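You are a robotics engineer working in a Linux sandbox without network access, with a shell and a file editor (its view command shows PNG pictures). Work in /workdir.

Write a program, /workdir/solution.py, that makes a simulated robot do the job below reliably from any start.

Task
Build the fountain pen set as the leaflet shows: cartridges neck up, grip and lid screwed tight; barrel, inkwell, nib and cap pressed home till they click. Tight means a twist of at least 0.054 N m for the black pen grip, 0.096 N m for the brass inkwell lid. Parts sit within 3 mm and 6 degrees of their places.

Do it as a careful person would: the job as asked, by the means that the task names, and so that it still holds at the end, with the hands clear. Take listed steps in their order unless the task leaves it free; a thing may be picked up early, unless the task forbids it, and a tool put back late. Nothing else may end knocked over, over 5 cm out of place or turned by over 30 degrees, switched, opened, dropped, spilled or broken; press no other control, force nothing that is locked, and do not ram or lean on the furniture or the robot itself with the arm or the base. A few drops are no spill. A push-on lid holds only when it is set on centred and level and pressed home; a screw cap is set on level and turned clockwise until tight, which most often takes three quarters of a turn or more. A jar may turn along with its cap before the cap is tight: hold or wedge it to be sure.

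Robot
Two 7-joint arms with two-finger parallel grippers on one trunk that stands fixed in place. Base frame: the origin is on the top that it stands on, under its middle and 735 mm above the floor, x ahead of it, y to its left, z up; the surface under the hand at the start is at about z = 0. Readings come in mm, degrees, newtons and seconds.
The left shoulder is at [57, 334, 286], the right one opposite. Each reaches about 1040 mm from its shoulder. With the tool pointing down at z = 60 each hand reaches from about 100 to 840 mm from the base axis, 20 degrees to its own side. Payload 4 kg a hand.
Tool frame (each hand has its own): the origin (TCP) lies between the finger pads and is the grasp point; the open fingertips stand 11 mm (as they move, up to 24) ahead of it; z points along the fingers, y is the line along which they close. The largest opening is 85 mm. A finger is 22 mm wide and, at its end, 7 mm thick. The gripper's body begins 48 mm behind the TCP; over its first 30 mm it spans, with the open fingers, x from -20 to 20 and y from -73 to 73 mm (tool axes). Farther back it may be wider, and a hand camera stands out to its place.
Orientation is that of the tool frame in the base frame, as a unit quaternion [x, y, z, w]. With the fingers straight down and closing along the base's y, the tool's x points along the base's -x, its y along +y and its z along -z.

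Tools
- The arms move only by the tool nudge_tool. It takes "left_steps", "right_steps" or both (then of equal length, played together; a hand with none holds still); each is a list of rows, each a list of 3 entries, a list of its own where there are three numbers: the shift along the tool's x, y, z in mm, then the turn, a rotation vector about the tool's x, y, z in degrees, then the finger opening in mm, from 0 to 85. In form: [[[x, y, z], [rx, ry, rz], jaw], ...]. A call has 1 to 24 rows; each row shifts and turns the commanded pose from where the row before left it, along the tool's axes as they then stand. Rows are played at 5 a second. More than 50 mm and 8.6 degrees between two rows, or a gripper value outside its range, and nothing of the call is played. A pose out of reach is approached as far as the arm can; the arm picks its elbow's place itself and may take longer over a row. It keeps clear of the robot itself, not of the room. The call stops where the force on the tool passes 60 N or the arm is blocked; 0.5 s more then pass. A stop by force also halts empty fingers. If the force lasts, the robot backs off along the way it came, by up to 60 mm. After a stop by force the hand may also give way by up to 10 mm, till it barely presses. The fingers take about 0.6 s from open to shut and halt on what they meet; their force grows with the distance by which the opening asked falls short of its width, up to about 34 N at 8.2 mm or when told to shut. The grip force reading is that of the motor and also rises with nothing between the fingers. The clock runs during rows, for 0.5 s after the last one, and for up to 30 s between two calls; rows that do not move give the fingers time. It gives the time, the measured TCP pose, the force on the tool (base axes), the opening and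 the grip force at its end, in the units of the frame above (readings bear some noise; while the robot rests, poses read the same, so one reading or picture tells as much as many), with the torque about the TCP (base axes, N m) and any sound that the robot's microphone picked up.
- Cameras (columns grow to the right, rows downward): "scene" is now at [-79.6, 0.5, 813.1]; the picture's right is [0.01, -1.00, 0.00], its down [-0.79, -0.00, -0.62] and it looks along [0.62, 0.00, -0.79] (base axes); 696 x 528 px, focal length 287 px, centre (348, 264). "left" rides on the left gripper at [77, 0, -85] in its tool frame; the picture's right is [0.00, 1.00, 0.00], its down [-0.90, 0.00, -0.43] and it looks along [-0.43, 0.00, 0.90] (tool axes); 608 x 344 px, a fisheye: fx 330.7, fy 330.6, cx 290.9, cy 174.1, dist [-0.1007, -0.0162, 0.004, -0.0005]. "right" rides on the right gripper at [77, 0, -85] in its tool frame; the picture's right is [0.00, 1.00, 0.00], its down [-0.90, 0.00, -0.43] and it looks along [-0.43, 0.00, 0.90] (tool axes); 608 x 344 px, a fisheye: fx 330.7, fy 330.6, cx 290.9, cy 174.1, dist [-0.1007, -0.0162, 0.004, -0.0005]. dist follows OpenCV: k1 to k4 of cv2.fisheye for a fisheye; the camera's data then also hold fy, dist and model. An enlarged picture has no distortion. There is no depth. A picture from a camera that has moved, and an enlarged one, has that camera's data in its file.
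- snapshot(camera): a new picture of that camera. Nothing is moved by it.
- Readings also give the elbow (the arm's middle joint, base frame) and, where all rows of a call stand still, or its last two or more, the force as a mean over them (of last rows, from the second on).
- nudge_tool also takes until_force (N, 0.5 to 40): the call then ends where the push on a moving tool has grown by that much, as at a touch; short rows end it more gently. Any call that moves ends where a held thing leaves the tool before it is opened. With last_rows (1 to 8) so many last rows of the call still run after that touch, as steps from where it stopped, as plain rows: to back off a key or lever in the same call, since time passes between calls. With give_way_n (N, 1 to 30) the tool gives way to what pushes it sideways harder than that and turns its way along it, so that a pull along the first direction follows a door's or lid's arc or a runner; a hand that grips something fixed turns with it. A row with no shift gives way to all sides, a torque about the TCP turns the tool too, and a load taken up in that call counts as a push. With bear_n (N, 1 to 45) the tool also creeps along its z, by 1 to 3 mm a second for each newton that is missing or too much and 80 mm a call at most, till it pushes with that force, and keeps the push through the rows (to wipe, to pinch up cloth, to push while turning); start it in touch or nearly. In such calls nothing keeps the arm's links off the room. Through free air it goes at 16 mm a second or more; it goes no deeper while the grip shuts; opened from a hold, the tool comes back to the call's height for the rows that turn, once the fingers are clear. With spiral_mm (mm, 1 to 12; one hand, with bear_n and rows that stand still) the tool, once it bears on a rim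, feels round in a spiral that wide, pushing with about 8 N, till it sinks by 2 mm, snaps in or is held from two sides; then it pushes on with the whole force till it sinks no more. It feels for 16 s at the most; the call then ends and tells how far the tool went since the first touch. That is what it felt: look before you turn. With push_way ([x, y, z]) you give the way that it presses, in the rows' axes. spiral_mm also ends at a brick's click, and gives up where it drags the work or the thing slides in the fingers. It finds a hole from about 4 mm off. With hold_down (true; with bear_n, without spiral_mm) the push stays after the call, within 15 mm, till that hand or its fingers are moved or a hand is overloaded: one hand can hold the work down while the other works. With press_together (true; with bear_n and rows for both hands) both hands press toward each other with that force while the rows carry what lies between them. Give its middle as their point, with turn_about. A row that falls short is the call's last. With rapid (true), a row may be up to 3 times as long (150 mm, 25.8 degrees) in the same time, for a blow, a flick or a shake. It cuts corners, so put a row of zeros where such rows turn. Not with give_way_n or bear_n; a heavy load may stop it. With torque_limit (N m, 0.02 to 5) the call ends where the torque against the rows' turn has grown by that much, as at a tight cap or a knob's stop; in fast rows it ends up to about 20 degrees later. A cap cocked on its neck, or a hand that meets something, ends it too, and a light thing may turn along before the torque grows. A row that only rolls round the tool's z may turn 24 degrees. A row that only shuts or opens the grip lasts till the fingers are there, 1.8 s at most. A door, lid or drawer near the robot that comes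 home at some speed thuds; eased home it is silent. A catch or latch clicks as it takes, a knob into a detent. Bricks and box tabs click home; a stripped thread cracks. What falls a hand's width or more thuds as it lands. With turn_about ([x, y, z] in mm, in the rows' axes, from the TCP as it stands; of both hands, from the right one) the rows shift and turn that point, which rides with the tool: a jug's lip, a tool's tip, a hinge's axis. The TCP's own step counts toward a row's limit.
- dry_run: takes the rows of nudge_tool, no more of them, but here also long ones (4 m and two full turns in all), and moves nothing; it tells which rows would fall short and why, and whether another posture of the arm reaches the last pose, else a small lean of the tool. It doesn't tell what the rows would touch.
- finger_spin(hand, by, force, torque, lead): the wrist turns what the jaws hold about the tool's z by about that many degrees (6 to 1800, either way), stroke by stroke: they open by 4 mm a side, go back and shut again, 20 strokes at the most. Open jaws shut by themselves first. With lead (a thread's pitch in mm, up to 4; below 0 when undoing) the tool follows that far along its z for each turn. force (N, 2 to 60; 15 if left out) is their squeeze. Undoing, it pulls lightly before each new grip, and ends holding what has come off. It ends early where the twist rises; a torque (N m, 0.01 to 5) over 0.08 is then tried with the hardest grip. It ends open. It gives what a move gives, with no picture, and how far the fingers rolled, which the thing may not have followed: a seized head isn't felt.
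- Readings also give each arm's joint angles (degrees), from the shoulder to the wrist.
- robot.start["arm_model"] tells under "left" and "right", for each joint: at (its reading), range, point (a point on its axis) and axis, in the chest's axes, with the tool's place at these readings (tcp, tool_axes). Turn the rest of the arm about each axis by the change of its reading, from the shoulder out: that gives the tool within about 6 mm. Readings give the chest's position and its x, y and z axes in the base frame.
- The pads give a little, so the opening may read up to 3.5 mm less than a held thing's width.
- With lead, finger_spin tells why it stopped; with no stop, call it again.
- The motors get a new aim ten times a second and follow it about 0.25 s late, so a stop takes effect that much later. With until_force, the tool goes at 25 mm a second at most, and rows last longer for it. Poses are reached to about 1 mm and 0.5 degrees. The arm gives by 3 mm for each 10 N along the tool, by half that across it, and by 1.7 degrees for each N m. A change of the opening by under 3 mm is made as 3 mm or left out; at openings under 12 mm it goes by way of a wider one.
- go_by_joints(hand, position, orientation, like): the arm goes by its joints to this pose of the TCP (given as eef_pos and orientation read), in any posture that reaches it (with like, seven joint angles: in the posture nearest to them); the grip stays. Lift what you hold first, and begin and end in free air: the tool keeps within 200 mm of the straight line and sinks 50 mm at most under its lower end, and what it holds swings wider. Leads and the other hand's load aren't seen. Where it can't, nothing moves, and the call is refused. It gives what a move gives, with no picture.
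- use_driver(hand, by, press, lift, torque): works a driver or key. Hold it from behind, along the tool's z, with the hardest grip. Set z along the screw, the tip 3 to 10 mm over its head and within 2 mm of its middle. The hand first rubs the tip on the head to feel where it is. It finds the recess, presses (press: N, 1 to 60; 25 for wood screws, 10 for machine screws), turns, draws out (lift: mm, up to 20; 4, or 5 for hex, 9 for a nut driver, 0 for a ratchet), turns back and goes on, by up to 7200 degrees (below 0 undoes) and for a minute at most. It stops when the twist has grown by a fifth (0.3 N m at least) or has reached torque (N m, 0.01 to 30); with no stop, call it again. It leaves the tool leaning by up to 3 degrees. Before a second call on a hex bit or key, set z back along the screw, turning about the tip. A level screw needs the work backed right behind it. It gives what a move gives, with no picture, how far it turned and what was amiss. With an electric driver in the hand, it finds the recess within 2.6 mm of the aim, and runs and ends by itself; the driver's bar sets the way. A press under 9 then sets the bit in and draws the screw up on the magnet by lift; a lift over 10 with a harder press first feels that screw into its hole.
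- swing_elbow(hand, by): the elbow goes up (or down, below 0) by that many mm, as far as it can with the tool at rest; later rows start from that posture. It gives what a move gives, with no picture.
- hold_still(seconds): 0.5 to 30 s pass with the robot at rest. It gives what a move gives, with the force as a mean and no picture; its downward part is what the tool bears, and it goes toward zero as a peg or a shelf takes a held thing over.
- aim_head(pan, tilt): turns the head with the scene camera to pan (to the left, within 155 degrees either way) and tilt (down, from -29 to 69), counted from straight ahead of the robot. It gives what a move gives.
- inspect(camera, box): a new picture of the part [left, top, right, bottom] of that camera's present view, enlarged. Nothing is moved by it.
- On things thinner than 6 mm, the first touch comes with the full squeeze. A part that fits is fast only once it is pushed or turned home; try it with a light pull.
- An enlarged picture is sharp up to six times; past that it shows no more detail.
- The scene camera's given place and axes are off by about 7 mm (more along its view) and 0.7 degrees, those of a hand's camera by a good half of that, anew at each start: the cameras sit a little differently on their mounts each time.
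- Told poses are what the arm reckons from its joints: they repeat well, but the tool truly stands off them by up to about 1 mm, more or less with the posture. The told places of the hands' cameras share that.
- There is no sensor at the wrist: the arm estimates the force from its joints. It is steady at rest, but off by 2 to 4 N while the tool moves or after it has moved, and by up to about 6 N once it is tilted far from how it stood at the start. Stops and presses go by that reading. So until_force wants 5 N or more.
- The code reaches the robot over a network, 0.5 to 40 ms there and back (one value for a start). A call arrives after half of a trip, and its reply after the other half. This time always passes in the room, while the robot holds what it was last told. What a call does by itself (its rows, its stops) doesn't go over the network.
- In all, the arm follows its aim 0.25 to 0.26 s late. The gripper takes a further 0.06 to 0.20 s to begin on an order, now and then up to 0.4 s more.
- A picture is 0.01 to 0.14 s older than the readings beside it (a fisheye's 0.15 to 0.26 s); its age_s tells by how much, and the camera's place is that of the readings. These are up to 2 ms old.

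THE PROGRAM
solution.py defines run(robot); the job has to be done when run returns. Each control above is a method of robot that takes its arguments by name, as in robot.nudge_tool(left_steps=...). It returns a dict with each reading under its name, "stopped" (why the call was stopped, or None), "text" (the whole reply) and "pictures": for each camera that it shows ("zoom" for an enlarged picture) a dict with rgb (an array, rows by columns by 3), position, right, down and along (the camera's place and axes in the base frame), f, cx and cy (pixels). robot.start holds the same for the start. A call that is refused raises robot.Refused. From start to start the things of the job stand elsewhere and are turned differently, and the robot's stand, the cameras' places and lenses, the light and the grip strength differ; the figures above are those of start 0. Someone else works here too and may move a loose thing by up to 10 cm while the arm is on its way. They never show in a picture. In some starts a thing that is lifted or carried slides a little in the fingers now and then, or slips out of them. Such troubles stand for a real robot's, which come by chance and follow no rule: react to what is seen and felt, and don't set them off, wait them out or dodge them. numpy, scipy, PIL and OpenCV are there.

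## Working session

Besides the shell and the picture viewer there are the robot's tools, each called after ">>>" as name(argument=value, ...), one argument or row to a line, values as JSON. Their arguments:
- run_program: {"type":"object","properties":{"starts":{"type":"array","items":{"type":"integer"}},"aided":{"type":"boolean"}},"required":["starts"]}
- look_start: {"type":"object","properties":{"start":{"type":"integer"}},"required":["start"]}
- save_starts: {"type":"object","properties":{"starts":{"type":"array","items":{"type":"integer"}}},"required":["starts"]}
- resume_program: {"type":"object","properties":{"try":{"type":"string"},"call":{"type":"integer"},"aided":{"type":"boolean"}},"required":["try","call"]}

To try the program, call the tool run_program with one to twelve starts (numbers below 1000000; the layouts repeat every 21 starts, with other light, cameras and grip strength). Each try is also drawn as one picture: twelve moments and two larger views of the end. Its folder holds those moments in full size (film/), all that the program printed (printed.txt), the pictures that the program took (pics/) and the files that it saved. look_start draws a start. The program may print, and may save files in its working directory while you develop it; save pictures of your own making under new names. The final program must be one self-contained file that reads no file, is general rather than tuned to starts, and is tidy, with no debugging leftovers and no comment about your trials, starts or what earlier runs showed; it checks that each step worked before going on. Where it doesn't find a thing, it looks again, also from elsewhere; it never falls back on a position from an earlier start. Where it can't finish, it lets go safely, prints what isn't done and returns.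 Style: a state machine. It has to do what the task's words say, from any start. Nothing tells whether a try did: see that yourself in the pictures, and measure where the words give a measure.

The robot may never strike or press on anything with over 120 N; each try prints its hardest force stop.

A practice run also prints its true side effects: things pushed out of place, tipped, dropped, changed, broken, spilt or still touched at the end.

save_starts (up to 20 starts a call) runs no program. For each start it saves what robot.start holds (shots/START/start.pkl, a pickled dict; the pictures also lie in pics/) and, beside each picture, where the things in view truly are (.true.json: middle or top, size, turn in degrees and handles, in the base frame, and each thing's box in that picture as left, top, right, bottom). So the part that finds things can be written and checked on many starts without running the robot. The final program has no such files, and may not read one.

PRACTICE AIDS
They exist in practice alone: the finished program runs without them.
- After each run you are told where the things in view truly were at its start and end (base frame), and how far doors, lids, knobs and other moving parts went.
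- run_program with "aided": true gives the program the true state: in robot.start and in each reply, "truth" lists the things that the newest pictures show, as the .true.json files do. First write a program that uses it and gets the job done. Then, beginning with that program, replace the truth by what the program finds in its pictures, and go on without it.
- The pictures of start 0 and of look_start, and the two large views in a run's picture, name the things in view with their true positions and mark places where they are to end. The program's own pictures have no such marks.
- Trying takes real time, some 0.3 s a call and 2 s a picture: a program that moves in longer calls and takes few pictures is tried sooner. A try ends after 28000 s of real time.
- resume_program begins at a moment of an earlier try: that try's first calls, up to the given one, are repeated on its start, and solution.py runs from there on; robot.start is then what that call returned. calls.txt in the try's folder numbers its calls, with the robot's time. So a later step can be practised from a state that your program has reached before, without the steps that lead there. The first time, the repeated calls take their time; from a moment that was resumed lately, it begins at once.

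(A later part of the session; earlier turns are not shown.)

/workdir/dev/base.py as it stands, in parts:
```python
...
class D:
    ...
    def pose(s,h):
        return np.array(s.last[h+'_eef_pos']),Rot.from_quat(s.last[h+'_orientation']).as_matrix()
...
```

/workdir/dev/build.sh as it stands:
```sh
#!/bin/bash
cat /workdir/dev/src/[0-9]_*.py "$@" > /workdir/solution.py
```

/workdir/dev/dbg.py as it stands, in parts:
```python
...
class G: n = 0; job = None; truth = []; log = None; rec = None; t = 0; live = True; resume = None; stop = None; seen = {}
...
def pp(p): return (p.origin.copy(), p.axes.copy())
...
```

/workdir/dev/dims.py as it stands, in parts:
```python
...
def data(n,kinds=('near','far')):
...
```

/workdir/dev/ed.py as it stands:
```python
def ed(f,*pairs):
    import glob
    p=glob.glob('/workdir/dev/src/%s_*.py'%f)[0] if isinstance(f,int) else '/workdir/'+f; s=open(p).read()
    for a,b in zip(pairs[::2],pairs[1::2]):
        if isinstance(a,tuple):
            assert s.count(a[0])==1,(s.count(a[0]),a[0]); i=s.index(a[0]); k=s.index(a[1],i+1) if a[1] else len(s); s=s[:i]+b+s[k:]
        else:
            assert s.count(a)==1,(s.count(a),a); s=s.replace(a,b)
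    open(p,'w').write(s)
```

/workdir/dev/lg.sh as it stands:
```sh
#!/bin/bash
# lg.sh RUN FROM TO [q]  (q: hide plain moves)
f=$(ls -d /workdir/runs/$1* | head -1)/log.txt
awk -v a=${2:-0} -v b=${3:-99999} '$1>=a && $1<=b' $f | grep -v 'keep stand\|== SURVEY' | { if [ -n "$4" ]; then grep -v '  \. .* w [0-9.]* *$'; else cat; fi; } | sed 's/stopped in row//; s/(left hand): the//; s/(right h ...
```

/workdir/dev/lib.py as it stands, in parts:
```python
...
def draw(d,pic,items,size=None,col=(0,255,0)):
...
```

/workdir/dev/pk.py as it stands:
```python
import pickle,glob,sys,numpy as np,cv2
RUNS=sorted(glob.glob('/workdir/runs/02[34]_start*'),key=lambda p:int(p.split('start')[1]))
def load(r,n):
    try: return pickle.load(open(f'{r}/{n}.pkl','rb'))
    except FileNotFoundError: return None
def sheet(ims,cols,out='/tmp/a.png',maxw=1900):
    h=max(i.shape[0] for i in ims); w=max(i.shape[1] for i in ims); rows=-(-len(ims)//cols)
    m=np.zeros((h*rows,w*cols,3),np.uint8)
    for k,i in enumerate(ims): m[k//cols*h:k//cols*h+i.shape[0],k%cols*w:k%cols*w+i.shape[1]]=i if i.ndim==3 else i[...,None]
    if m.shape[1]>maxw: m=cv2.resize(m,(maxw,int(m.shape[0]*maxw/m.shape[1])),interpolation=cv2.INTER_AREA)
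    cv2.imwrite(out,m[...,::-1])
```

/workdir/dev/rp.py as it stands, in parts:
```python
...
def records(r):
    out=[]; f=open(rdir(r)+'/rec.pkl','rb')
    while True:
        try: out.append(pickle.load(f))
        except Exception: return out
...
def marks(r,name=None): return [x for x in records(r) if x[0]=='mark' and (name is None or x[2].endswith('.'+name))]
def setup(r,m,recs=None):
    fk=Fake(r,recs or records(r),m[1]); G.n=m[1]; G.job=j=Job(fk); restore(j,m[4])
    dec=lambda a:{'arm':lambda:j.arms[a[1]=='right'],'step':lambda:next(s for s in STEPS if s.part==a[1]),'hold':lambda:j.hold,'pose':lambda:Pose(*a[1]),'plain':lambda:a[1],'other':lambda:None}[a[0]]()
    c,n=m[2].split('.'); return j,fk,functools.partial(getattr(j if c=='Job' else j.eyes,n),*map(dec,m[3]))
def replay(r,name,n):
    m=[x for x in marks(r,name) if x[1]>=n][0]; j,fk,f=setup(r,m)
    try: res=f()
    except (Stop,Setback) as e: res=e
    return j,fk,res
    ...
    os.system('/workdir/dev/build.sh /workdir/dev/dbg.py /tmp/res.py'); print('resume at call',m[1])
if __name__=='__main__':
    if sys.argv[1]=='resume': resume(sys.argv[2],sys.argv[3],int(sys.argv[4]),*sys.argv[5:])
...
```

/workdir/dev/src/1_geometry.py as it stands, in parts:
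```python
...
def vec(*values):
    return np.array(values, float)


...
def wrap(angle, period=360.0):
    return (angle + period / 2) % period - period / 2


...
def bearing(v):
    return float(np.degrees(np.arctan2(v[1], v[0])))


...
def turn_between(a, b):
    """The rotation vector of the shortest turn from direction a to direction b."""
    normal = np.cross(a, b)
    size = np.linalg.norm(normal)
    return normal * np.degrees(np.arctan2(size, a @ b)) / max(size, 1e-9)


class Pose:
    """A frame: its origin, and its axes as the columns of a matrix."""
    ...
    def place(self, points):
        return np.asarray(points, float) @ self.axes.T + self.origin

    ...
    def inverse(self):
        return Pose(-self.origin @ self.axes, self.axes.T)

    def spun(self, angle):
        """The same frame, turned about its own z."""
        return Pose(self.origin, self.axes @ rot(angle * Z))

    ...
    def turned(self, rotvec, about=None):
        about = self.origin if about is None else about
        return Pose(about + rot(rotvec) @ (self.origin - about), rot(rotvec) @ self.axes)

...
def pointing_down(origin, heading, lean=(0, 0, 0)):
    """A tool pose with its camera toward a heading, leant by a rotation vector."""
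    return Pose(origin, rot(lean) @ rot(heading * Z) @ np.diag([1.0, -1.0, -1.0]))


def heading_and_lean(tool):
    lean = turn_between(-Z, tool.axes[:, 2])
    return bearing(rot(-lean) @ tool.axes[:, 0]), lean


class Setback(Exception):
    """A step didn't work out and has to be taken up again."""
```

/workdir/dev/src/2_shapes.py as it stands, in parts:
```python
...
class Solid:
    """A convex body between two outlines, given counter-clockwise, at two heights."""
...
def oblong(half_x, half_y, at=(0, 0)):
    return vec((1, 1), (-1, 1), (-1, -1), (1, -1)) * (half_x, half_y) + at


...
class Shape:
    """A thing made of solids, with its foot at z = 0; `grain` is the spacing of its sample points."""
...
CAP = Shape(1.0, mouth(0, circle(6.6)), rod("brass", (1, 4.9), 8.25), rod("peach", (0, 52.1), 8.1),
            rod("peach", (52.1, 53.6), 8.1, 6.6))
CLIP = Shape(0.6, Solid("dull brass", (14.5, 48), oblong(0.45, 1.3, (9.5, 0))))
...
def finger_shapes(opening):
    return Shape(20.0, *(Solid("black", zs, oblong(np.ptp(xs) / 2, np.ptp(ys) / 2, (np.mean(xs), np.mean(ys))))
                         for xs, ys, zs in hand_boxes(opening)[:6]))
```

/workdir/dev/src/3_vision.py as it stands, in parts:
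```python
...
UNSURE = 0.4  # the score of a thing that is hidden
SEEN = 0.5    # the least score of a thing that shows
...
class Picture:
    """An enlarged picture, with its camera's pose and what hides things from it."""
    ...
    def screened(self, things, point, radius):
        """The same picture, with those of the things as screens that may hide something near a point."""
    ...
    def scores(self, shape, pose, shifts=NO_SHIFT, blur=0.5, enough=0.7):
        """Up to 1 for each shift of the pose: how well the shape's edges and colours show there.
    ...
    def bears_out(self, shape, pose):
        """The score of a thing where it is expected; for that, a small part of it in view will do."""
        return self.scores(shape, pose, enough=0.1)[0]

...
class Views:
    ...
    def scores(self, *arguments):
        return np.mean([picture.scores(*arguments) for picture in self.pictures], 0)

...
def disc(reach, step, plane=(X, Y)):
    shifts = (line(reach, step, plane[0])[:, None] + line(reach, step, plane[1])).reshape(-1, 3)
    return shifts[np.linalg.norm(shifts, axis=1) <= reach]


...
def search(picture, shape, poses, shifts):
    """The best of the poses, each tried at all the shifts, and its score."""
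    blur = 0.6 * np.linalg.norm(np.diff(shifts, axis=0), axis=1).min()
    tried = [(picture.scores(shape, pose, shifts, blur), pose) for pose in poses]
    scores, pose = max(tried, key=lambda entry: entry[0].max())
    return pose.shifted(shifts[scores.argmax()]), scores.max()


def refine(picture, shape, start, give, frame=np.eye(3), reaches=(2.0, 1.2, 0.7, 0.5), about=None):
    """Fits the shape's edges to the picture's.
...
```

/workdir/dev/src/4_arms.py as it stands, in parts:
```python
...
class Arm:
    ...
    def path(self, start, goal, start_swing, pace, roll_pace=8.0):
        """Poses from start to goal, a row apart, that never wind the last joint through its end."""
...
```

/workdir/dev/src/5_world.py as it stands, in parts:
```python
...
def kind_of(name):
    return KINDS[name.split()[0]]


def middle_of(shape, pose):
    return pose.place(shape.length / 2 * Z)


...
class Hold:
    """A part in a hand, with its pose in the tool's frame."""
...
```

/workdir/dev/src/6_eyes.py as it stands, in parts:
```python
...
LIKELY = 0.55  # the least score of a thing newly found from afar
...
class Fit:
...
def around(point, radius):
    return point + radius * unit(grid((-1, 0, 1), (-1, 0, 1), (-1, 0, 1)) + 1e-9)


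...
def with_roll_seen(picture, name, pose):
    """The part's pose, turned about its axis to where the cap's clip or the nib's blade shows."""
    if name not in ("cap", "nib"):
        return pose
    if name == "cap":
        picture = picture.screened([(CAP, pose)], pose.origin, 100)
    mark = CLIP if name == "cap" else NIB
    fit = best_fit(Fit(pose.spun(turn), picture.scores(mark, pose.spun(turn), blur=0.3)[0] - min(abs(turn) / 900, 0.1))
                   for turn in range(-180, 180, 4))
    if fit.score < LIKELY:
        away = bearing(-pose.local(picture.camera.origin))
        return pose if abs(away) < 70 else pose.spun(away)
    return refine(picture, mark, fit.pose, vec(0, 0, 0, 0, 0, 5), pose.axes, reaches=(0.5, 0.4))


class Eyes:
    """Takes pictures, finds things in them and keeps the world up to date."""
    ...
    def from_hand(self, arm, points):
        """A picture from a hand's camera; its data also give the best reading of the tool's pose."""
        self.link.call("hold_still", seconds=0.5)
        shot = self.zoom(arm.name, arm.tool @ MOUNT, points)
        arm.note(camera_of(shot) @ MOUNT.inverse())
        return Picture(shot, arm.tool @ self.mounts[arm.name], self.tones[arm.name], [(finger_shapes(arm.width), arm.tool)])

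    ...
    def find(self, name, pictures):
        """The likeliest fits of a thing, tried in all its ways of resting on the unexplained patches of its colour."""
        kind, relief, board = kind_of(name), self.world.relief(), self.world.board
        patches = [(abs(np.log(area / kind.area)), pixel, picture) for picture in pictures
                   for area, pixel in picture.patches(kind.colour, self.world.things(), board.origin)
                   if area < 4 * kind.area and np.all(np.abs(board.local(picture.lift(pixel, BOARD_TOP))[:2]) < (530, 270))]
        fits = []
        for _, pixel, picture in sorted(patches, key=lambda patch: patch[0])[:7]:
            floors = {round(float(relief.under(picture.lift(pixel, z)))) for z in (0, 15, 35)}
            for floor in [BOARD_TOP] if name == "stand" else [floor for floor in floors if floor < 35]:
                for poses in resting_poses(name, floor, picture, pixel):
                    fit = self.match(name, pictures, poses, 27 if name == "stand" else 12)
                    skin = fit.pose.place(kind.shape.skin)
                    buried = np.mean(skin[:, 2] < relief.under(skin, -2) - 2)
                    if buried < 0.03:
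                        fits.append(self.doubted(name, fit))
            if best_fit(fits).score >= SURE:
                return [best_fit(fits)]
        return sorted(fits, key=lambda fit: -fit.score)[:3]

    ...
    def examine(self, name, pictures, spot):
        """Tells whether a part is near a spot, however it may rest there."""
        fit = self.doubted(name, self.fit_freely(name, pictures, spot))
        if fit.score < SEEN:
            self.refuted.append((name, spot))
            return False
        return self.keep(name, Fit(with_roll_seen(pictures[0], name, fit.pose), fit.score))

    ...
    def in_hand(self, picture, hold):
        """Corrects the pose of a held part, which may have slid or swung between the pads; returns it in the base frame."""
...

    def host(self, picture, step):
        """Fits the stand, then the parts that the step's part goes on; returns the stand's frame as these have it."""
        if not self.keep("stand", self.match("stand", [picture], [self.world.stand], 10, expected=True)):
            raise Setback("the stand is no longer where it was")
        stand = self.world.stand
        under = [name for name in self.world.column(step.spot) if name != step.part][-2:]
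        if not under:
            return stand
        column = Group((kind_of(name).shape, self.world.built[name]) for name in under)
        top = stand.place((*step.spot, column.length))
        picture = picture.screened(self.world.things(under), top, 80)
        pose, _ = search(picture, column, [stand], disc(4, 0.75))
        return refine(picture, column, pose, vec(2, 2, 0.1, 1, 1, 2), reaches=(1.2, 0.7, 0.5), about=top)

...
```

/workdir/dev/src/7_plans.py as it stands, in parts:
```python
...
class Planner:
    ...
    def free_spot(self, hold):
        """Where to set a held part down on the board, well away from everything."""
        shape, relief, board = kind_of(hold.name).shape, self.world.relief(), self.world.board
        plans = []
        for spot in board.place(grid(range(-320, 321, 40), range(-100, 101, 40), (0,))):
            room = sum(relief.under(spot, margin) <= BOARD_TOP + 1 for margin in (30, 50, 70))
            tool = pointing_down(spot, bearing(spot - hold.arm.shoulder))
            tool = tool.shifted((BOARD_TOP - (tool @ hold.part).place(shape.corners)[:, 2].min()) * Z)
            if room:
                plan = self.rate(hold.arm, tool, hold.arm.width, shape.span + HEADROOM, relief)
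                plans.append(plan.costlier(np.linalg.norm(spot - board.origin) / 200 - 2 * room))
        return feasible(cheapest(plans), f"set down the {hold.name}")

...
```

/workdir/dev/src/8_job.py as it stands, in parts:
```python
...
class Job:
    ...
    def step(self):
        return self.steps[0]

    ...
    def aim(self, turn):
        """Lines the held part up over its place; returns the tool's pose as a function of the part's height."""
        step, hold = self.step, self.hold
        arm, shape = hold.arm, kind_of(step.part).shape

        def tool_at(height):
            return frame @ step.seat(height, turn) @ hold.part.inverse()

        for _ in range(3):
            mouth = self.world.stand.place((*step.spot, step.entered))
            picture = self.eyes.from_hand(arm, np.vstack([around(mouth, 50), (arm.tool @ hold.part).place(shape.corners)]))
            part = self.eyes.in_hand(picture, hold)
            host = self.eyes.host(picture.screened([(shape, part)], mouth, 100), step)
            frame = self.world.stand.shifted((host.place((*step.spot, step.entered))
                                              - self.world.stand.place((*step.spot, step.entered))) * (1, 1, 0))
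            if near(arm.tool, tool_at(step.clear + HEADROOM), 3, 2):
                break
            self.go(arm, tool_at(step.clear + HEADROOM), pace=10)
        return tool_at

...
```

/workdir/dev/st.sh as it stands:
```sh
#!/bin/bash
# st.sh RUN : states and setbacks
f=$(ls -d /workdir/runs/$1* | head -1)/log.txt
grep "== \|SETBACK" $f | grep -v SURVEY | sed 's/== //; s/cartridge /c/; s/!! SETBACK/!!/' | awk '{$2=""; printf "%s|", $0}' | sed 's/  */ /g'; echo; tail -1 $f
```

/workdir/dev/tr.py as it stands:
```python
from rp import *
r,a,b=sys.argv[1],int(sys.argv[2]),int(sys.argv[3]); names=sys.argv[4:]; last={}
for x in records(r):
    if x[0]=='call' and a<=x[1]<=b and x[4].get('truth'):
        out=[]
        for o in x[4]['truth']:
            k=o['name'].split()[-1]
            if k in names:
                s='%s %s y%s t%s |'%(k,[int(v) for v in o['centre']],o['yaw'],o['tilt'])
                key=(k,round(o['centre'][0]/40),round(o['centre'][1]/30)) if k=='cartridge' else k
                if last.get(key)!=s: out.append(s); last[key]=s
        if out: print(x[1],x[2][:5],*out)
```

View /tmp/a.png

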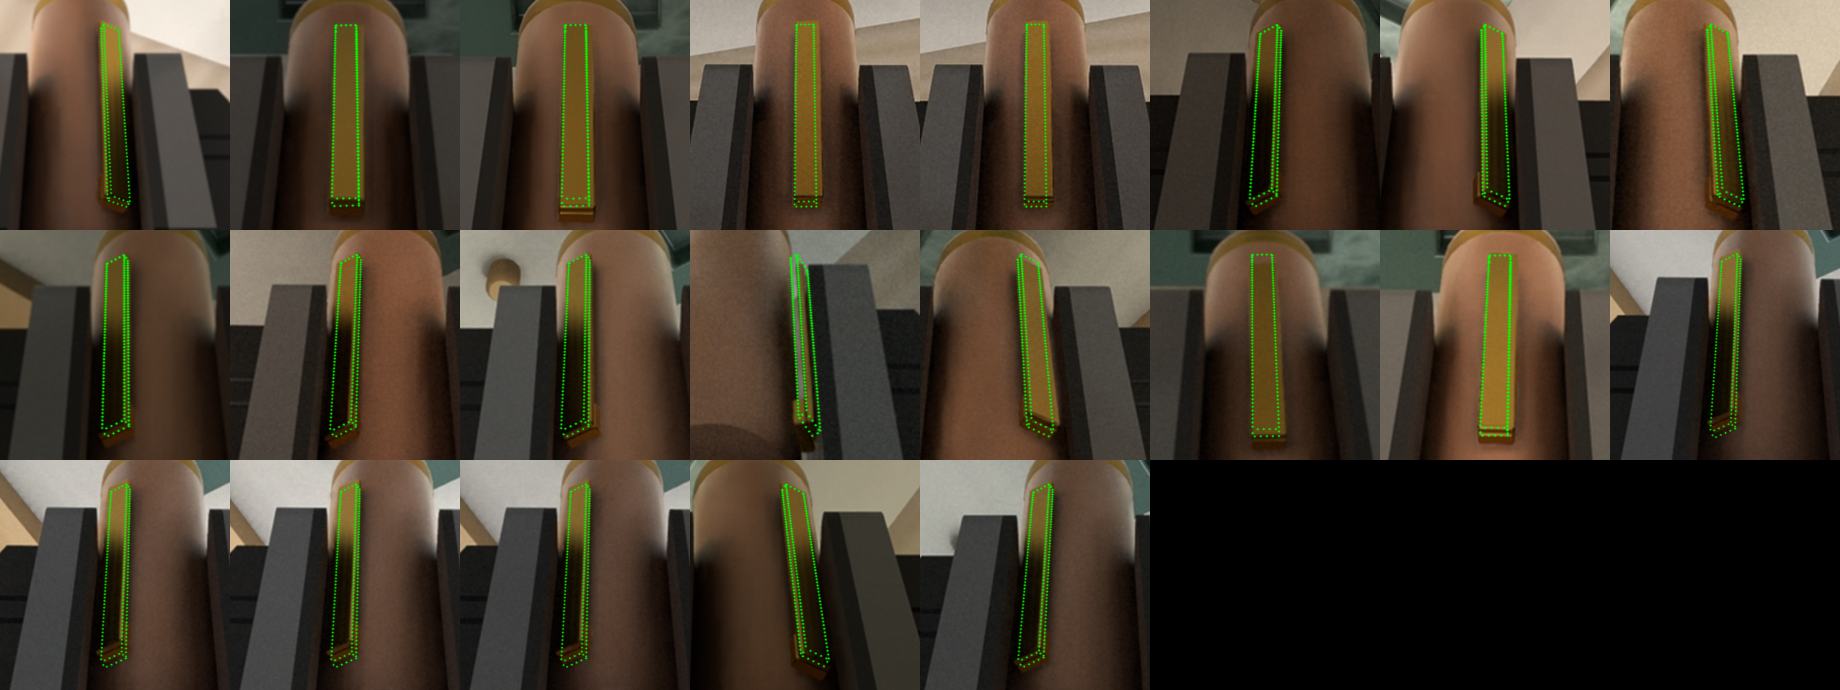

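```bash
cd /workdir/dev && python - <<'EOF'
from rp import *
import lib
G.log=open('/dev/null','w'); C=[]
for tag,n,shot,cam,tool,w,tone,part,o in pickle.load(open('/workdir/dev/caps.pkl','rb')):
    tool=Pose(*tool); pic=Picture(shot,Pose(*cam),tone,[(finger_shapes(w),tool)])
    arm=type('A',(),dict(tool=tool,width=w))(); h=Hold(arm,'cap',Pose(*part)); now=Eyes.in_hand(None,pic,h)
    if n not in(247,258,270,251): C.append((pic,now,o,wrap(o['yaw']-heading_and_lean(tool)[0])))
print(np.array([c[3] for c in C]).round())
for hw,r,t,top in ((1.3,9.5,.45,48),(1.5,9.5,.45,48),(1.6,9.5,.45,48),(1.7,9.5,.45,48),(1.6,9.7,.45,48),(1.6,9.7,.45,48.5),(1.6,9.7,.55,48.5),(1.6,9.9,.45,48.5)):
    lib.CLIP=Shape(0.6, Solid("dull brass", (14.5, top), oblong(t, hw, (r, 0))))
    e=[];s=[]
    for pic,now,o,rel in C:
        seen=with_roll_seen(pic,'cap',now); e.append(wrap(seen.yaw-o['yaw'])); s.append(pic.screened([(CAP,seen)],seen.origin,100).scores(lib.CLIP,seen,blur=.3)[0])
    e=np.array(e); ok=np.abs([c[3] for c in C])<45
    print(hw,r,t,top,'mean %.1f sd %.1f score %.2f min %.2f'%(e[ok].mean(),e[ok].std(),np.mean(s),np.min(s)),e)
EOF
```

```text
[-27.  -2.  -1.  -1.  31. -31. -29.  28.  33.  31. -75. -29.   2.  -2.  30. -29.  30.]
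1.3 9.5 0.45 48 mean 1.4 sd 1.8 score 0.73 min 0.53 [-2.4  4.1  3.5  2.8  0.8  2.1  2.2  2.   2.6  0.2 -6.2  0.1  0.2  3.9  0.5 -1.3  0.9]
1.5 9.5 0.45 48 mean 1.2 sd 1.6 score 0.79 min 0.62 [-0.2  3.   2.4  1.7  2.6  1.  -0.2  2.5  2.3 -0.8 22.2 -0.9 -1.2  2.7  3.1 -0.8  2.7]
1.6 9.5 0.45 48 mean 0.5 sd 1.3 score 0.79 min 0.59 [ -0.5   1.5   0.8   1.    2.6   0.7  -0.1   2.2   2.5  -0.9 -14.6  -1.4  -1.5   1.1   0.6  -1.3   1.1]
1.7 9.5 0.45 48 mean 0.5 sd 1.5 score 0.79 min 0.60 [ -0.8   1.3   0.9   0.3   3.    1.4   2.1   1.4   2.9  -0.5 -14.3  -1.5  -2.3   1.2   0.   -1.6   0.3]
1.6 9.7 0.45 48 mean 0.6 sd 1.1 score 0.78 min 0.58 [  0.1   1.2   0.9   1.    2.1   1.3   1.7   1.7   1.8  -1.2 -11.1  -0.9  -1.5   0.9   0.2  -0.4   0.9]
1.6 9.7 0.45 48.5 mean 0.6 sd 1.1 score 0.78 min 0.58 [  0.1   1.5   0.8   1.    2.2   1.3   1.6   1.7   1.8  -1.2 -11.2  -0.9  -1.5   1.1   0.2  -0.5   0.9]
1.6 9.7 0.55 48.5 mean 1.1 sd 1.4 score 0.78 min 0.59 [  2.8   1.4   0.9   1.    1.2   1.7   3.2   2.1   1.7  -0.9 -16.2  -1.2  -1.5   1.1   0.9   3.2   0.8]
1.6 9.9 0.45 48.5 mean 0.8 sd 1.1 score 0.78 min 0.59 [ 0.7  1.4  0.9  1.   0.8  1.9  1.8  1.3  2.7 -1.3 18.8 -0.3 -1.5  1.   0.3  2.   0.4]
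```

```bash
cd /workdir/dev && python - <<'EOF'
from ed import ed
ed(2,'oblong(0.45, 1.3, (9.5, 0))','oblong(0.45, 1.6, (9.7, 0))')
EOF
grep -h "offered" ../runs/0{37,38,41,44}*/log.txt | awk '{print $4,$5}' | sort | awk '{a[$1]=a[$1]" "$2} END{for(k in a) print k,a[k]}'; python - <<'EOF'
from rp import *
import lib
G.log=open('/dev/null','w')
# false clip scores on the bare side
out=[]
for tag,n,shot,cam,tool,w,tone,part,o in pickle.load(open('/workdir/dev/caps.pkl','rb')):
    tool=Pose(*tool); pic=Picture(shot,Pose(*cam),tone,[(finger_shapes(w),tool)])
    arm=type('A',(),dict(tool=tool,width=w))(); h=Hold(arm,'cap',Pose(*part)); now=Eyes.in_hand(None,pic,h)
    rel=wrap(o['yaw']-heading_and_lean(tool)[0]); p=pic.screened([(CAP,now)],now.origin,100)
    if abs(rel)<20: continue
    base=now.spun(-wrap(now.yaw-heading_and_lean(tool)[0]))
    out.append([max(p.scores(CLIP,base.spun(-np.sign(rel)*t),blur=.3)[0] for t in rng) for rng in (range(0,44,4),range(44,100,4))])
print(np.array(out).T*100)
G.log=None
seen=[]; _w=with_roll_seen
lib.SEEN=0.4
j,fk,res=replay('044_start22','offered',240); h=j.hold
m=[x for x in marks('044_start22','offered') if x[1]>=240][0]; offer=Pose(*m[3][2][1]); pose=offer@h.part
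j2,fk2,f=setup('044_start22',m); taker=f.args[0]; pic=j2.eyes.from_hand(taker,around(pose.origin,30))
cv2.imwrite('/tmp/a.png',np.hstack([draw(fk.shots[-1],pic,[(CAP,q),(CLIP,q)],450) for q in (offer@j2.hold.part,pose)])[...,::-1])
EOF
```

```text
cap  0.50 0.55 0.55 0.56 0.56 0.56 0.57 0.57 0.58 0.58 0.58 0.58 0.58 0.59 0.60 0.60 0.60 0.61 0.62 0.62 0.62 0.62 0.62 0.63 0.63 0.63 0.64 0.65 0.65 0.66 0.67 0.67 0.68 0.68 0.69 0.70 0.70 0.70
cartridge  1 2 2 3 3 3
nib  0.47
grip  0.58 0.67 0.68 0.68 0.69 0.69 0.70 0.71 0.71 0.71 0.72 0.73 0.74 0.75 0.75 0.76 0.77 0.77 0.78 0.79
[[23.2 25.3 26.  25.  22.3 25.8 25.7 19.  28.7 23.9 24.5 23.6 23.7 24.1 24.6]
 [39.4 40.7 37.6 40.2 39.5 39.6 35.7 34.2 40.7 38.8 37.4 37.6 37.6 41.7 40.3]]
 242   424   offered cap 0.50 moved [-0.2  1.2 -0.6] [-28.1   0.8  -2.1] err [ 1.9  1.  -0.7] tilt 48/44 yaw 89.2/180.0
```

View /tmp/a.png

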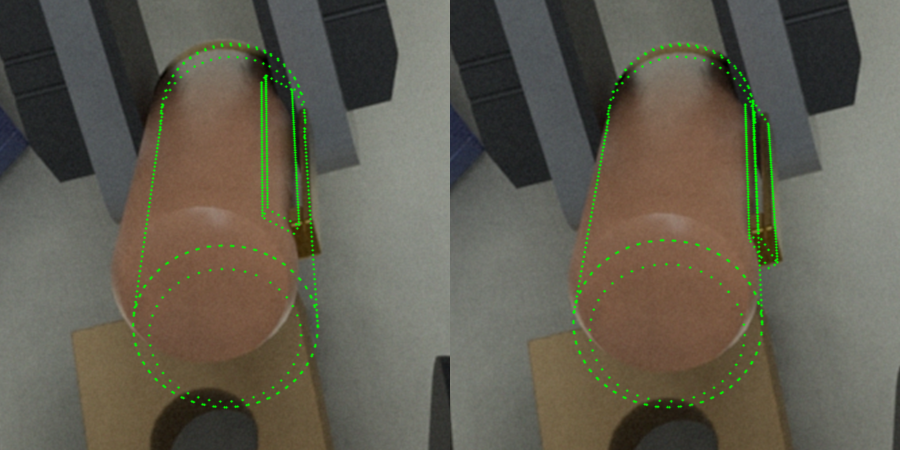

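```bash
cd /workdir/dev && cat > off_data.py <<'EOF'
from rp import *
G.log=open('/dev/null','w'); data=[]
for r in sorted(glob.glob('/workdir/runs/0[345]*')):
    if not os.path.exists(r+'/rec.pkl') or int(os.path.basename(r)[:3])<37: continue
    R=records(r)
    for m in [x for x in R if x[0]=='mark' and x[2]=='Eyes.offered']:
        j,fk,f=setup(r,m,R); h=j.hold; taker=f.args[0]
        pic=j.eyes.from_hand(taker,around(h.arm.tool.origin,30))
        c=[o for o in G.truth if o['name'].split()[-1]==h.name.split()[0]]
        if not c: continue
        o=min(c,key=lambda o:np.linalg.norm(h.arm.tool.origin-o['centre']))
        data.append((os.path.basename(r),m[1],h.name,fk.shots[-1],pp(pic.camera),pp(taker.tool),taker.width,j.eyes.tones[taker.name],pp(h.part),m[3][2][1],h.arm.width,o))
pickle.dump(data,open('/workdir/dev/offs.pkl','wb')); print(len(data))
EOF
python off_data.py; cat > off_t.py <<'EOF'
from rp import *
G.log=open('/dev/null','w')
def cases(kind):
    for tag,n,name,shot,cam,tool,w,tone,part,offer,gw,o in pickle.load(open('/workdir/dev/offs.pkl','rb')):
        if name.startswith(kind): yield tag,n,name,shot,Picture(shot,Pose(*cam),tone,[(finger_shapes(w),Pose(*tool))]),Pose(*part),Pose(*offer),gw,o
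if __name__=='__main__':
  ims=[]
  for tag,n,name,shot,pic,part,offer,gw,o in cases(sys.argv[1]):
    shape=kind_of(name).shape; pose=offer@part; middle=middle_of(shape,pose); picture=pic.screened([(finger_shapes(gw),offer)],middle,100)
    swung = [pose.turned(turn * offer.axes[:, 1], offer.place(20 * Z)) for turn in range(-18, 19, 3)]; out=''
    for poses, shifts in (([pose], disc(4, 0.75, picture.camera.axes.T[:2])), (swung, disc(12, 1, offer.axes.T[::2]))):
        found = refine(picture, shape, search(picture, shape, poses, shifts)[0], vec(1, 1, 1, 1.5, 1.5, 0), pose.axes)
        out+=' | %.2f t%+.0f %s'%(picture.bears_out(shape,found),found.tilt-o['tilt'],(middle_of(shape,found)-o['centre']).round())
    print(tag[2:].replace('_start','.'),n,'t%+.0f'%(pose.tilt-o['tilt']),out); ims.append(draw(shot,picture,[(shape,found)],230))
  ims=ims[-16:]; cv2.imwrite('/tmp/a.png',np.vstack([np.hstack(ims[i:i+8]) for i in range(0,len(ims),8)])[...,::-1])
EOF
python off_t.py cap
```

```text
67
7.10 220 t+0  | 0.57 t+0 [ 1. -1. -0.] | 0.59 t-1 [-2.  4. -3.]
7.10 223 t+0  | 0.62 t-1 [-1. -1.  1.] | 0.63 t+1 [ 0.  2. -4.]
7.10 226 t-1  | 0.56 t+0 [ 1. -1.  0.] | 0.56 t-0 [ 0.  0. -1.]
7.10 229 t+0  | 0.63 t-1 [-1. -1.  1.] | 0.62 t+1 [ 1.  3. -4.]
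7.2 207 t+1  | 0.60 t+0 [1. 0. 1.] | 0.58 t-1 [-0.  1.  2.]
7.3 215 t+1  | 0.58 t+0 [-1. -0.  1.] | 0.58 t+0 [-1.  0.  1.]
7.6 220 t+0  | 0.57 t-1 [-1. -0.  1.] | 0.57 t-1 [-0. -1.  2.]
7.6 223 t-1  | 0.56 t-0 [-1. -1.  1.] | 0.56 t-0 [-1. -1.  1.]
8.10 206 t-1  | 0.66 t+0 [1. 0. 0.] | 0.68 t+0 [-2.  2. -1.]
8.10 233 t-2  | 0.68 t-1 [ 1. -0.  0.] | 0.69 t-1 [ 0.  2. -1.]
8.11 213 t+1  | 0.61 t+1 [ 1. -1.  0.] | 0.63 t+0 [ 1.  0. -1.]
8.8 228 t-1  | 0.57 t-1 [-0.  1.  0.] | 0.57 t-1 [-0.  0. -0.]
8.8 231 t-1  | 0.56 t-1 [-1.  1.  1.] | 0.56 t-1 [-1.  1.  1.]
1.12 281 t+1  | 0.58 t+0 [ 0.  1. -1.] | 0.58 t-0 [ 0.  1. -0.]
1.13 269 t+0  | 0.62 t-0 [ 1. -0. -1.] | 0.62 t-0 [ 1. -1. -2.]
1.13 272 t-0  | 0.62 t-0 [-0.  0. -0.] | 0.62 t-0 [-0.  0. -0.]
1.13 300 t-0  | 0.61 t+0 [-1.  1.  0.] | 0.61 t+0 [-1.  2.  0.]
1.13 303 t+0  | 0.54 t-0 [-0.  0.  1.] | 0.55 t-0 [-0.  0.  1.]
1.14 367 t+1  | 0.63 t+1 [1. 0. 1.] | 0.58 t+2 [2. 5. 2.]
1.14 370 t+1  | 0.70 t+2 [-0.  1.  1.] | 0.70 t+1 [ 0. -0.  0.]
1.14 401 t-1  | 0.58 t-0 [-1. -0.  1.] | 0.58 t+2 [0. 3. 2.]
1.14 404 t-0  | 0.54 t+1 [-0. -0.  1.] | 0.55 t+1 [-1. -1.  1.]
4.21 220 t-1  | 0.63 t+0 [ 1. -0.  1.] | 0.62 t+1 [1. 1. 1.]
4.21 223 t+0  | 0.64 t+1 [0. 1. 1.] | 0.64 t+0 [ 1. -1.  0.]
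4.21 226 t+1  | 0.66 t+2 [0. 2. 1.] | 0.66 t+2 [0. 2. 1.]
4.22 240 t+5  | 0.46 t+4 [ 2.  1. -1.] | 0.50 t-1 [1. 1. 3.]
4.24 224 t+0  | 0.62 t+0 [ 1. -1.  0.] | 0.68 t-3 [-1.  6. -2.]
4.24 227 t-3  | 0.63 t-1 [-1.  3. -2.] | 0.62 t-0 [-0.  1. -1.]
4.24 230 t-1  | 0.60 t-1 [-0.  3. -2.] | 0.60 t-1 [-0.  3. -2.]
4.25 243 t+1  | 0.62 t-0 [ 2. -1.  1.] | 0.63 t-0 [-1.  1. -2.]
4.27 239 t+1  | 0.61 t+0 [ 2. -1.  0.] | 0.65 t+0 [-0.  2. -2.]
4.28 224 t-1  | 0.66 t-0 [2. 1. 0.] | 0.70 t-3 [ 1. -5. -2.]
4.28 227 t-0  | 0.63 t-0 [2. 2. 0.] | 0.60 t-3 [ 2. -5. -2.]
4.28 230 t-0  | 0.65 t+0 [1. 2. 0.] | 0.65 t-1 [ 1.  1. -0.]
4.30 229 t+7  | 0.34 t+7 [-2. -0. -2.] | 0.60 t-0 [1. 1. 0.]
4.30 232 t-0  | 0.67 t-1 [1. 1. 1.] | 0.67 t-1 [1. 1. 1.]
4.40 227 t+0  | 0.67 t+0 [1. 1. 1.] | 0.67 t+1 [1. 1. 1.]
4.40 230 t+0  | 0.68 t+1 [-0.  1.  1.] | 0.70 t-2 [ 1. -5. -0.]
```

View /tmp/a.png

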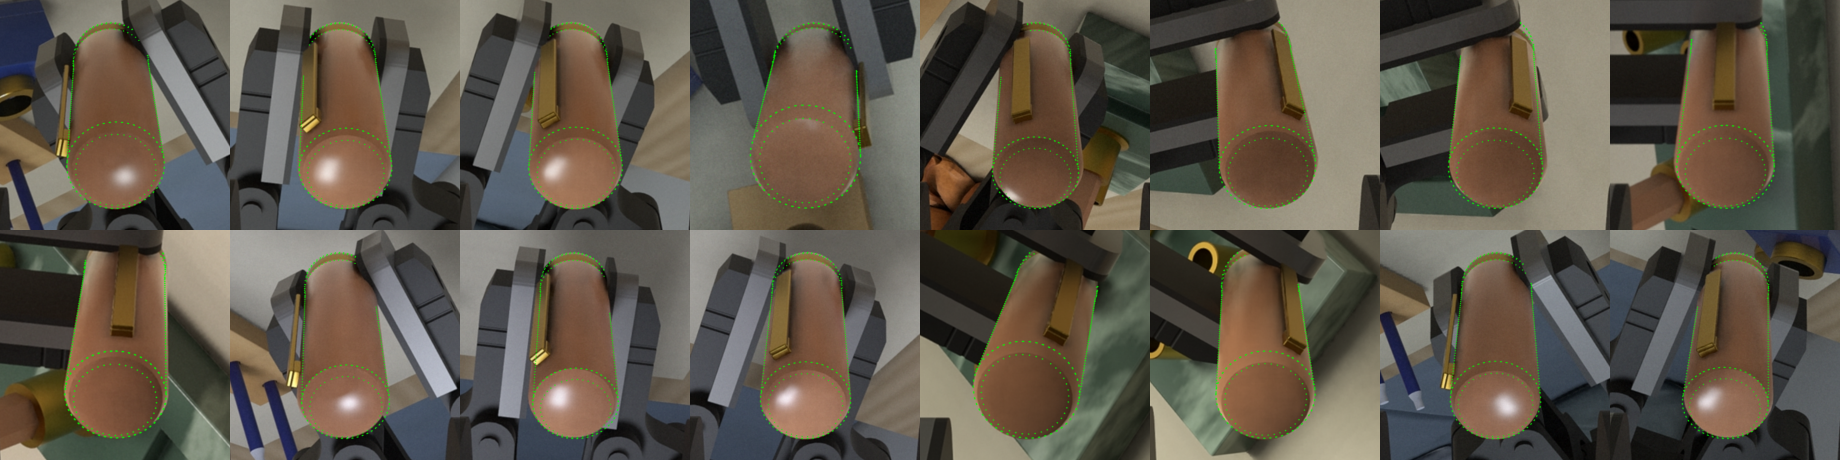

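```bash
cd /workdir/dev && python - <<'EOF'
from ed import ed
ed(6, ('''        fits = []
        for poses, shifts, doubt in''', '''    def host('''), '''
        def fitted(poses, shifts):
            found = refine(picture, shape, search(picture, shape, poses, shifts)[0], vec(1, 1, 1, 1.5, 1.5, 0), pose.axes)
            return Fit(found, picture.bears_out(shape, found))

        held, slid = fitted([pose], disc(4, 0.75, picture.camera.axes.T[:2])), fitted(swung, disc(12, 1, offer.axes.T[::2]))
        fit = slid if slid.score > held.score + (0.1 if held.score >= SEEN else 0.0) else held
        if fit.score > UNSURE + 0.05:
            hold.part = offer.inverse() @ (with_roll_seen(picture, "cap", fit.pose) if hold.name == "cap" else fit.pose)

''', '''    if fit.score < LIKELY:
        away =''', '''    if fit.score < SEEN:
        away =''')
ed(7, '''            tool = pointing_down(spot, bearing(spot - hold.arm.shoulder))
''', '''            tool = pointing_down(spot, bearing(spot - hold.arm.shoulder))
            if hold.slant < 30:
                tool = tool.turned(turn_between((tool @ hold.part).axes[:, 2], Z))
''')
ed(8, '''            part = self.eyes.in_hand(picture, hold)
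''', '''            part = self.eyes.in_hand(picture, hold)
            if step.part == "cap" and hold.part.axes[0, 0] < 0.68:
                hold.aside = True
                raise Setback("the cap's clip is turned too far from the camera to be lined up")
''')
EOF
./lg.sh 044_start24 239 275 | cut -c1-150; ./lg.sh 044_start24 325 420 | grep -v "w [0-9.]* *$" | cut -c1-150; python tr.py 044_start24 325 420 lid inkwell | awk 'NR<8 || NR>26' | cut -c1-110
```

```text
 239 421 r 2 [239.3 235.5 215.6] F [-0.4 -2.3 0.2] w 16.0 
 241 422 in_hand cap 0.37 moved [ 0.5 -0.1 -0. ] [ 0.1 0.7 -0.6] err [ 2.6 -2.8 -3.5] tilt 1/4 yaw 101.5/102.0 seen yaw 102.1
 241 422 host off stand [-1.6 -1.4 -0. ] [ 0.9 -1.5 -0.5]
 242 424 r 3 {'uf': 12.0} [238.9 235.2 202.4] F [-1.3 -1.5 1.6] w 16.0 
 243 430 r 24 {'uf': 7.0} [240.2 237.2 158.9] F [-3.7 -2.4 6.6] w 16.0 
 244 430 r 2 {'uf': 7.0} [240.4 237.9 157.5] F [-4.2 -2.8 10.4] w 16.0 
 244 430 feel_in True foot 102.4
 245 431 r 2 [240.4 238.2 156.6] F [-4.2 -2.1 12.5] w 16.0 
 246 432 r 2 [240.2 238.6 154.7] F [-5.8 -1.8 14.6] w 16.0 
 247 433 r 2 [240. 239.1 151.4] F [-5.6 -1.4 15. ] w 16.0 
 248 434 r 2 [240.1 238.8 148.9] F [-5.4 -2.2 17.4] w 16.0 
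 249 435 r 1 [240.1 238.6 148.8] F [-4.9 -0.6 11. ] w 16.0 
 249 435 press False goal 152.1 idle 0.1
 250 437 r 3 [240.1 238.3 149.4] F [-1.7 -0.1 0.4] w 24.4 
 251 438 r 4 [241.6 237.2 191.5] F [-1.8 -0.1 -0.6] w 24.4 
 251 438 == PUSH cap
 252 439 r 1 [239.5 235.9 196.2] F [-0.5 -0.9 -0.5] w 24.4 
 254 440 host off stand [-0.2 3.6 0. ] [ 0.5 -0.3 -0.2]
 254 440 seated cap 0.26 None
 254 440 !! SETBACK the cap isn't on the stand
 254 440 == RECOVER cap
 255 442 r 3 [239.4 236. 196.1] F [-0.5 -0.8 -0.5] w 24.4 
 256 445 r 3 {'uf': 25} [238.1 236.1 241.7] F [-1.1 -0.7 -1. ] w 24.4 
 257 450 r 24 [ 249.5 -600.7 290.2] F [-1. 0.4 -0.2] w 24.4 
 258 452 r 4 [ 252. -740.2 298.2] F [-0.9 0.3 -0.1] w 24.4 
 259 455 . go_by r 0 [ 250.1 -739.6 299.6] F [-1.7 0. -0.3] w 24.4 
 261 455 keep cap 0.68 [292. 276.2 9.1] err [ 53. 36.2 -97.9] tilt 0/2 yaw 0.0/102.0
 261 455 == PICK cap
 261 455 plan pick left at [297.4 273. 57.3] swing -12 lean 15 cost 3.9 open 32
 262 460 l 15 [297. 274.3 101.3] F [ 0.8 -0.7 -1.5] w 32.4 
 264 462 keep cap 0.10 [281.5 274.6 63.1] err [ 42.5 34.6 -97.9] tilt 180/2 yaw -90.0/102.0
 264 462 == EXAMINE cap
 265 464 l 6 [236.4 236.8 230.7] F [0.8 0.2 0.4] w 85.2 
 268 469 l 12 [236.3 235.7 230.3] F [ 2. -1.4 -1.1] w 85.2 
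 270 470 fit_freely cap [236.3 236. 129.8] 0.58 err [ 0.5 -0.8 -2.3] tilt 1/2 yaw 4.5/102.0 cpu 28
 270 470 keep cap 0.58 [239.2 238.8 104.7] err [ 0.5 -0.8 -2.3] tilt 1/2 yaw 143.1/102.0
 270 470 == PUSH cap
 271 500 l 12 [239.6 237.2 198.6] F [ 0.9 -0.3 0.5] w 23.6 
 273 502 host off stand [ 1.6 0.4 -0. ] [0. 0. 0.]
 273 502 seated cap 0.63 proud -1.5 err [-0.8 -0.6 -2.5] tilt 1/2 yaw 101.6/102.0
 274 504 l 3 {'uf': 12.0} [238.5 239.7 189.5] F [ 2.2 -0.4 -0.6] w 0.0 
 275 505 l 3 [238.6 239.7 189.7] F [ 2.1 -0.4 -0.7] w 0.0 
 325 581 in_hand lid 0.65 moved [ 0.7 -0. 2.1] [0. 1.9 0. ] err [ 1. -1.1 -0.9] tilt 2/0 yaw 71.0/-93.0 
 325 581 host off stand [-0.6 0. 0. ] [ 0. 0.1 -0.3]
 327 585 r 5 {'uf': 7.0} [250.4 179.9 89.8] F [-0.9 -1.4 0.5] w 32.4 5 TOUCH 
 328 602 r 3 {'bear_n': 10, 'spiral_mm': 3} [249.9 178.7 85.8] F [-1. 1.8 8.4] w 31.6 ['heard: pop']
 328 602 feel_in True foot 47.8
 330 605 == SCREW lid
 330 605 plan strokes 90.0 left at [250.5 179.8 80.9] swing 5 lean 0 cost 17.9 open 42
 335 618 host off stand [ 0.1 0.9 -0. ] [-1.4 -0.1 -0.4]
 335 618 seated lid 0.80 proud 4.5 err [-0.4 0.2 -1. ] tilt 2/0 yaw 100.7/-80.0
 374 686 l 24 {'torque_limit': 0.22} [249.9 179.7 80.4] F [1.2 0.5 1.4] w 31.6 11 torque grew by the amount asked; th 
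 378 693 l 24 {'torque_limit': 0.22} [250.1 179.2 81.4] F [2.2 0.1 1. ] w 31.6 11 torque grew by the amount asked; th 
 381 696 == RESEAT lid
 384 699 host off stand [ 0.6 -0.1 0.1] [-0. 0.5 -0.1]
 384 699 seated lid 0.69 proud 1.1 err [-0.2 -0.4 -0.3] tilt 1/0 yaw 100.7/-77.0
 389 709 feel_in True foot 12.9
 391 711 l 2 [250.7 176.6 59.2] F [-0.9 1.4 16.9] w 42.0 ['heard: snap']
 392 712 press True goal 60.4 idle -3.3
 394 715 == CHECK lid
 397 718 host off stand [ 1.2 -0.1 -0.1] [ 0.3 1.7 -0.2]
 397 718 seated lid 0.74 proud -0.8 err [-0.1 -0.3 -1.4] tilt 2/0 yaw 100.9/-77.0
 401 726 == PICK cartridge 2
 401 726 plan pick right at [ 236.3 -152.4 71.2] swing -46 lean 0 cost 1.3 open 23
 404 733 keep cartridge 2 0.75 [ 236.3 -151.9 9. ] err [ 1.3 0.1 -0.5] tilt 0/0 yaw -90.1/-90.0
 404 733 plan pick right at [ 236.3 -151.9 71.2] swing -46 lean 0 cost 0.9 open 23
 408 741 == INSERT cartridge 2
 411 746 in_hand cartridge 2 0.52 moved [-0. -0.1 -2. ] [ 0.1 -0.4 -0. ] err [1.9 1.1 1.4] tilt 1/0 yaw -19.1/-19.0 
 411 746 host off stand [-0. 0. -0.] [0. 0. 0.]
 413 751 feel_in True foot 23.6
 420 757 press True goal 91.2 idle 0.8
325 inspe inkwell [249, 180, 42] y-169.0 t0 | lid [250, 180, 83] y-93.0 t0 |
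326 nudge lid [249, 180, 74] y-93.0 t2 |
327 nudge lid [250, 181, 68] y-93.0 t7 |
328 nudge inkwell [250, 179, 43] y-169.0 t0 | lid [250, 179, 66] y-80.0 t0 |
338 nudge lid [250, 179, 65] y-170.0 t0 |
339 nudge inkwell [250, 180, 43] y-169.0 t0 | lid [250, 180, 65] y-170.0 t0 |
341 nudge inkwell [250, 179, 44] y-169.0 t1 | lid [250, 179, 66] y-170.0 t1 |
373 nudge inkwell [250, 179, 43] y-169.0 t1 | lid [250, 179, 62] y-77.0 t1 |
374 nudge inkwell [250, 180, 43] y-170.0 t0 | lid [250, 180, 62] y-77.0 t0 |
377 nudge inkwell [250, 179, 43] y-170.0 t0 | lid [250, 179, 62] y-77.0 t0 |
378 nudge inkwell [250, 180, 43] y-169.0 t0 | lid [250, 180, 62] y-77.0 t0 |
387 nudge inkwell [251, 179, 59] y-169.0 t0 | lid [251, 179, 78] y-77.0 t0 |
388 nudge inkwell [250, 179, 56] y-169.0 t0 | lid [250, 179, 74] y-77.0 t0 |
389 nudge inkwell [250, 180, 43] y-169.0 t0 | lid [250, 180, 62] y-77.0 t0 |
391 nudge inkwell [250, 180, 42] y-169.0 t0 | lid [250, 180, 61] y-77.0 t0 |
```

```bash
cd /workdir/dev && ./st.sh 044_start27 | tr '|' '\n' | grep -n "nib\|lid" | paste -sd'|'; ./st.sh 044_start28 | tr '|' '\n' | grep "cap\|c3" | paste -sd'|'; ./lg.sh 044_start27 160 205 | grep -v "r 24\|go_by" | cut -c1-140
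```

```text
15:168 PICK nib|16:176 !! the nib is stuck|17:176 RECOVER nib|18:182 PICK nib|19:191 INSERT nib|20:200 CHECK nib|21:203 !! the nib isn't on the stand|22:203 RECOVER nib|23:212 EXAMINE nib|24:219 CHECK nib|32:294 PICK lid|33:297 EXAMINE lid|34:297 !! the lid is nowhere in sight|35:297 RECOVER lid|36:302 PICK lid|37:310 INSERT lid|38:317 SCREW lid|39:364 CHECK lid
207 PICK cap|218 HAND_OVER cap|238 INSERT cap|266 !! the cap doesn't go in|266 RECOVER cap|269 INSERT cap|281 CHECK cap|417 PICK c3|426 INSERT c3|438 CHECK c3|441 !! the c3 isn't on the stand|441 RECOVER c3|449 EXAMINE c3|456 CHECK c3
 160 288 host off stand [ 0.1 -0.4 0. ] [ 1. -0.9 -1.2]
 160 288 seated grip 0.84 proud -0.3 err [ 1.1 0.5 -0.8] tilt 1/1 yaw 68.0/157.0
 162 290 host off stand [ 0.1 -0.2 0. ] [ 1. -0.8 -1.1]
 162 290 barrel_turn -1.2 err [0.8 0.4 0. ] tilt 0/1 yaw 68.1/-172.0
 162 290 == CHECK grip
 163 292 r 1 [240.3 88.6 169.2] F [ 0.1 1.6 -1.6] w 30.1 
 165 294 host off stand [ 0.1 -0.2 0. ] [ 1. -0.7 -1.2]
 165 294 seated grip 0.83 proud -0.4 err [ 1.2 0.5 -0.8] tilt 1/1 yaw 68.1/157.0
 168 300 == PICK nib
 168 300 plan pick right at [374.1 230.3 49.2] swing -60 lean 0 cost 1.7 open 24
 170 309 r 5 [374.3 230. 90.4] F [ 0.7 -1.2 -0.9] w 24.1 
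 172 310 keep nib 0.58 [376.4 229.7 13. ] err [ 1.4 -0.3 -0. ] tilt 0/0 yaw -89.7/-90.0
 172 310 plan pick right at [376.4 229.7 49.2] swing -60 lean 0 cost 1.4 open 24
 173 313 r 9 {'uf': 12.0} [374.7 230.9 48.7] F [-0.2 0.2 1.6] w 24.1 
 174 314 r 3 [374.7 230.8 48.7] F [-1. 1.4 0.6] w 8.4 
 175 315 r 2 [374.7 230.7 59.7] F [ 0.7 1.4 -5.7] w 8.4 
 176 317 r 6 {'uf': 12.0} [375. 230.9 48.4] F [-0.4 1.4 0.1] w 8.4 
 176 317 !! SETBACK the nib is stuck
 176 317 == RECOVER nib
 177 318 r 3 [375. 230.9 48.3] F [-0.5 1.8 -0.6] w 16.1 
 178 321 r 3 {'uf': 25} [374.8 231.2 93.2] F [ 0.7 0.4 -2.9] w 16.1 
 180 328 r 5 [ 248.4 -738. 305.6] F [ 0.4 0.2 -0.8] w 16.1 
 182 328 == PICK nib
 182 328 plan pick right at [376.4 229.7 49.2] swing -60 lean 0 cost 1.7 open 24
 184 337 r 5 [373.9 228.9 86.4] F [ 0. 1.6 -1.8] w 24.1 
 185 338 r 1 [376.3 229.9 89.7] F [ 0. 0.1 -2.2] w 24.1 
 187 339 keep nib 0.58 [376.9 230.4 13. ] err [ 1.9 -0.6 -0. ] tilt 0/0 yaw -89.7/-90.0
 187 339 plan pick right at [376.9 230.4 49.2] swing -60 lean 0 cost 1.4 open 24
 188 342 r 9 {'uf': 12.0} [376.2 229.9 49.1] F [1.7 3. 0.5] w 24.1 
 189 343 r 3 [375.2 230.7 49.5] F [ 0.4 2.9 -0.8] w 8.4 
 190 344 r 2 [375.5 230.6 59.4] F [ 0.5 0.7 -2.9] w 8.4 
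 191 346 r 6 [375.9 231. 89.7] F [ 0.4 -1.3 -1.9] w 8.4 
 191 346 == INSERT nib
 192 351 r 23 [241.9 87.5 181.1] F [1. 0.5 0.1] w 8.4 
 194 352 in_hand nib 0.44 moved [-0.2 0. 0. ] [-0.5 -0.6 -0. ] err [ 0.1 -0. -0.8] tilt 1/3 yaw 69.2/69.0 
 194 352 host off stand [ 0.2 -0.3 0. ] [0.6 0.4 0.6]
 195 354 r 3 {'uf': 12.0} [240.3 89.3 168.8] F [ 1.4 0.8 -1.7] w 8.4 
 196 357 r 8 {'uf': 7.0} [242.3 89. 156.1] F [-1. 0.2 4.1] w 8.4 
 196 357 feel_in True foot 110.9
 197 358 r 2 [242.3 88.9 154.6] F [-0.1 0.8 8.4] w 8.4 ['heard: snap']
 198 358 r 1 [242.6 88.8 154.6] F [-1.1 1.2 6.2] w 8.4 
 198 358 press True goal 155.2 idle 0.3
 199 360 r 3 [242.4 88.7 154.6] F [ 1.3 1.1 -0.2] w 16.1 
 200 362 r 3 [242.8 88.3 190.7] F [ 1. 1.6 -2.4] w 16.1 
 200 362 == CHECK nib
 201 365 r 12 [241. 87.8 192.5] F [ 1.1 -0.1 -1.6] w 30.1 
 203 366 host off stand [-0.4 0.4 -0. ] [ 0. -1.1 -0.1]
 203 366 seated nib 0.42 None
 203 366 !! SETBACK the nib isn't on the stand
 203 366 == RECOVER nib
 204 368 r 3 [241.5 87.8 192.5] F [ 1. 0.2 -1.2] w 30.1 
 205 370 r 4 {'uf': 25} [241.5 88. 237.9] F [ 2. 1.7 -2.1] w 30.1 
```

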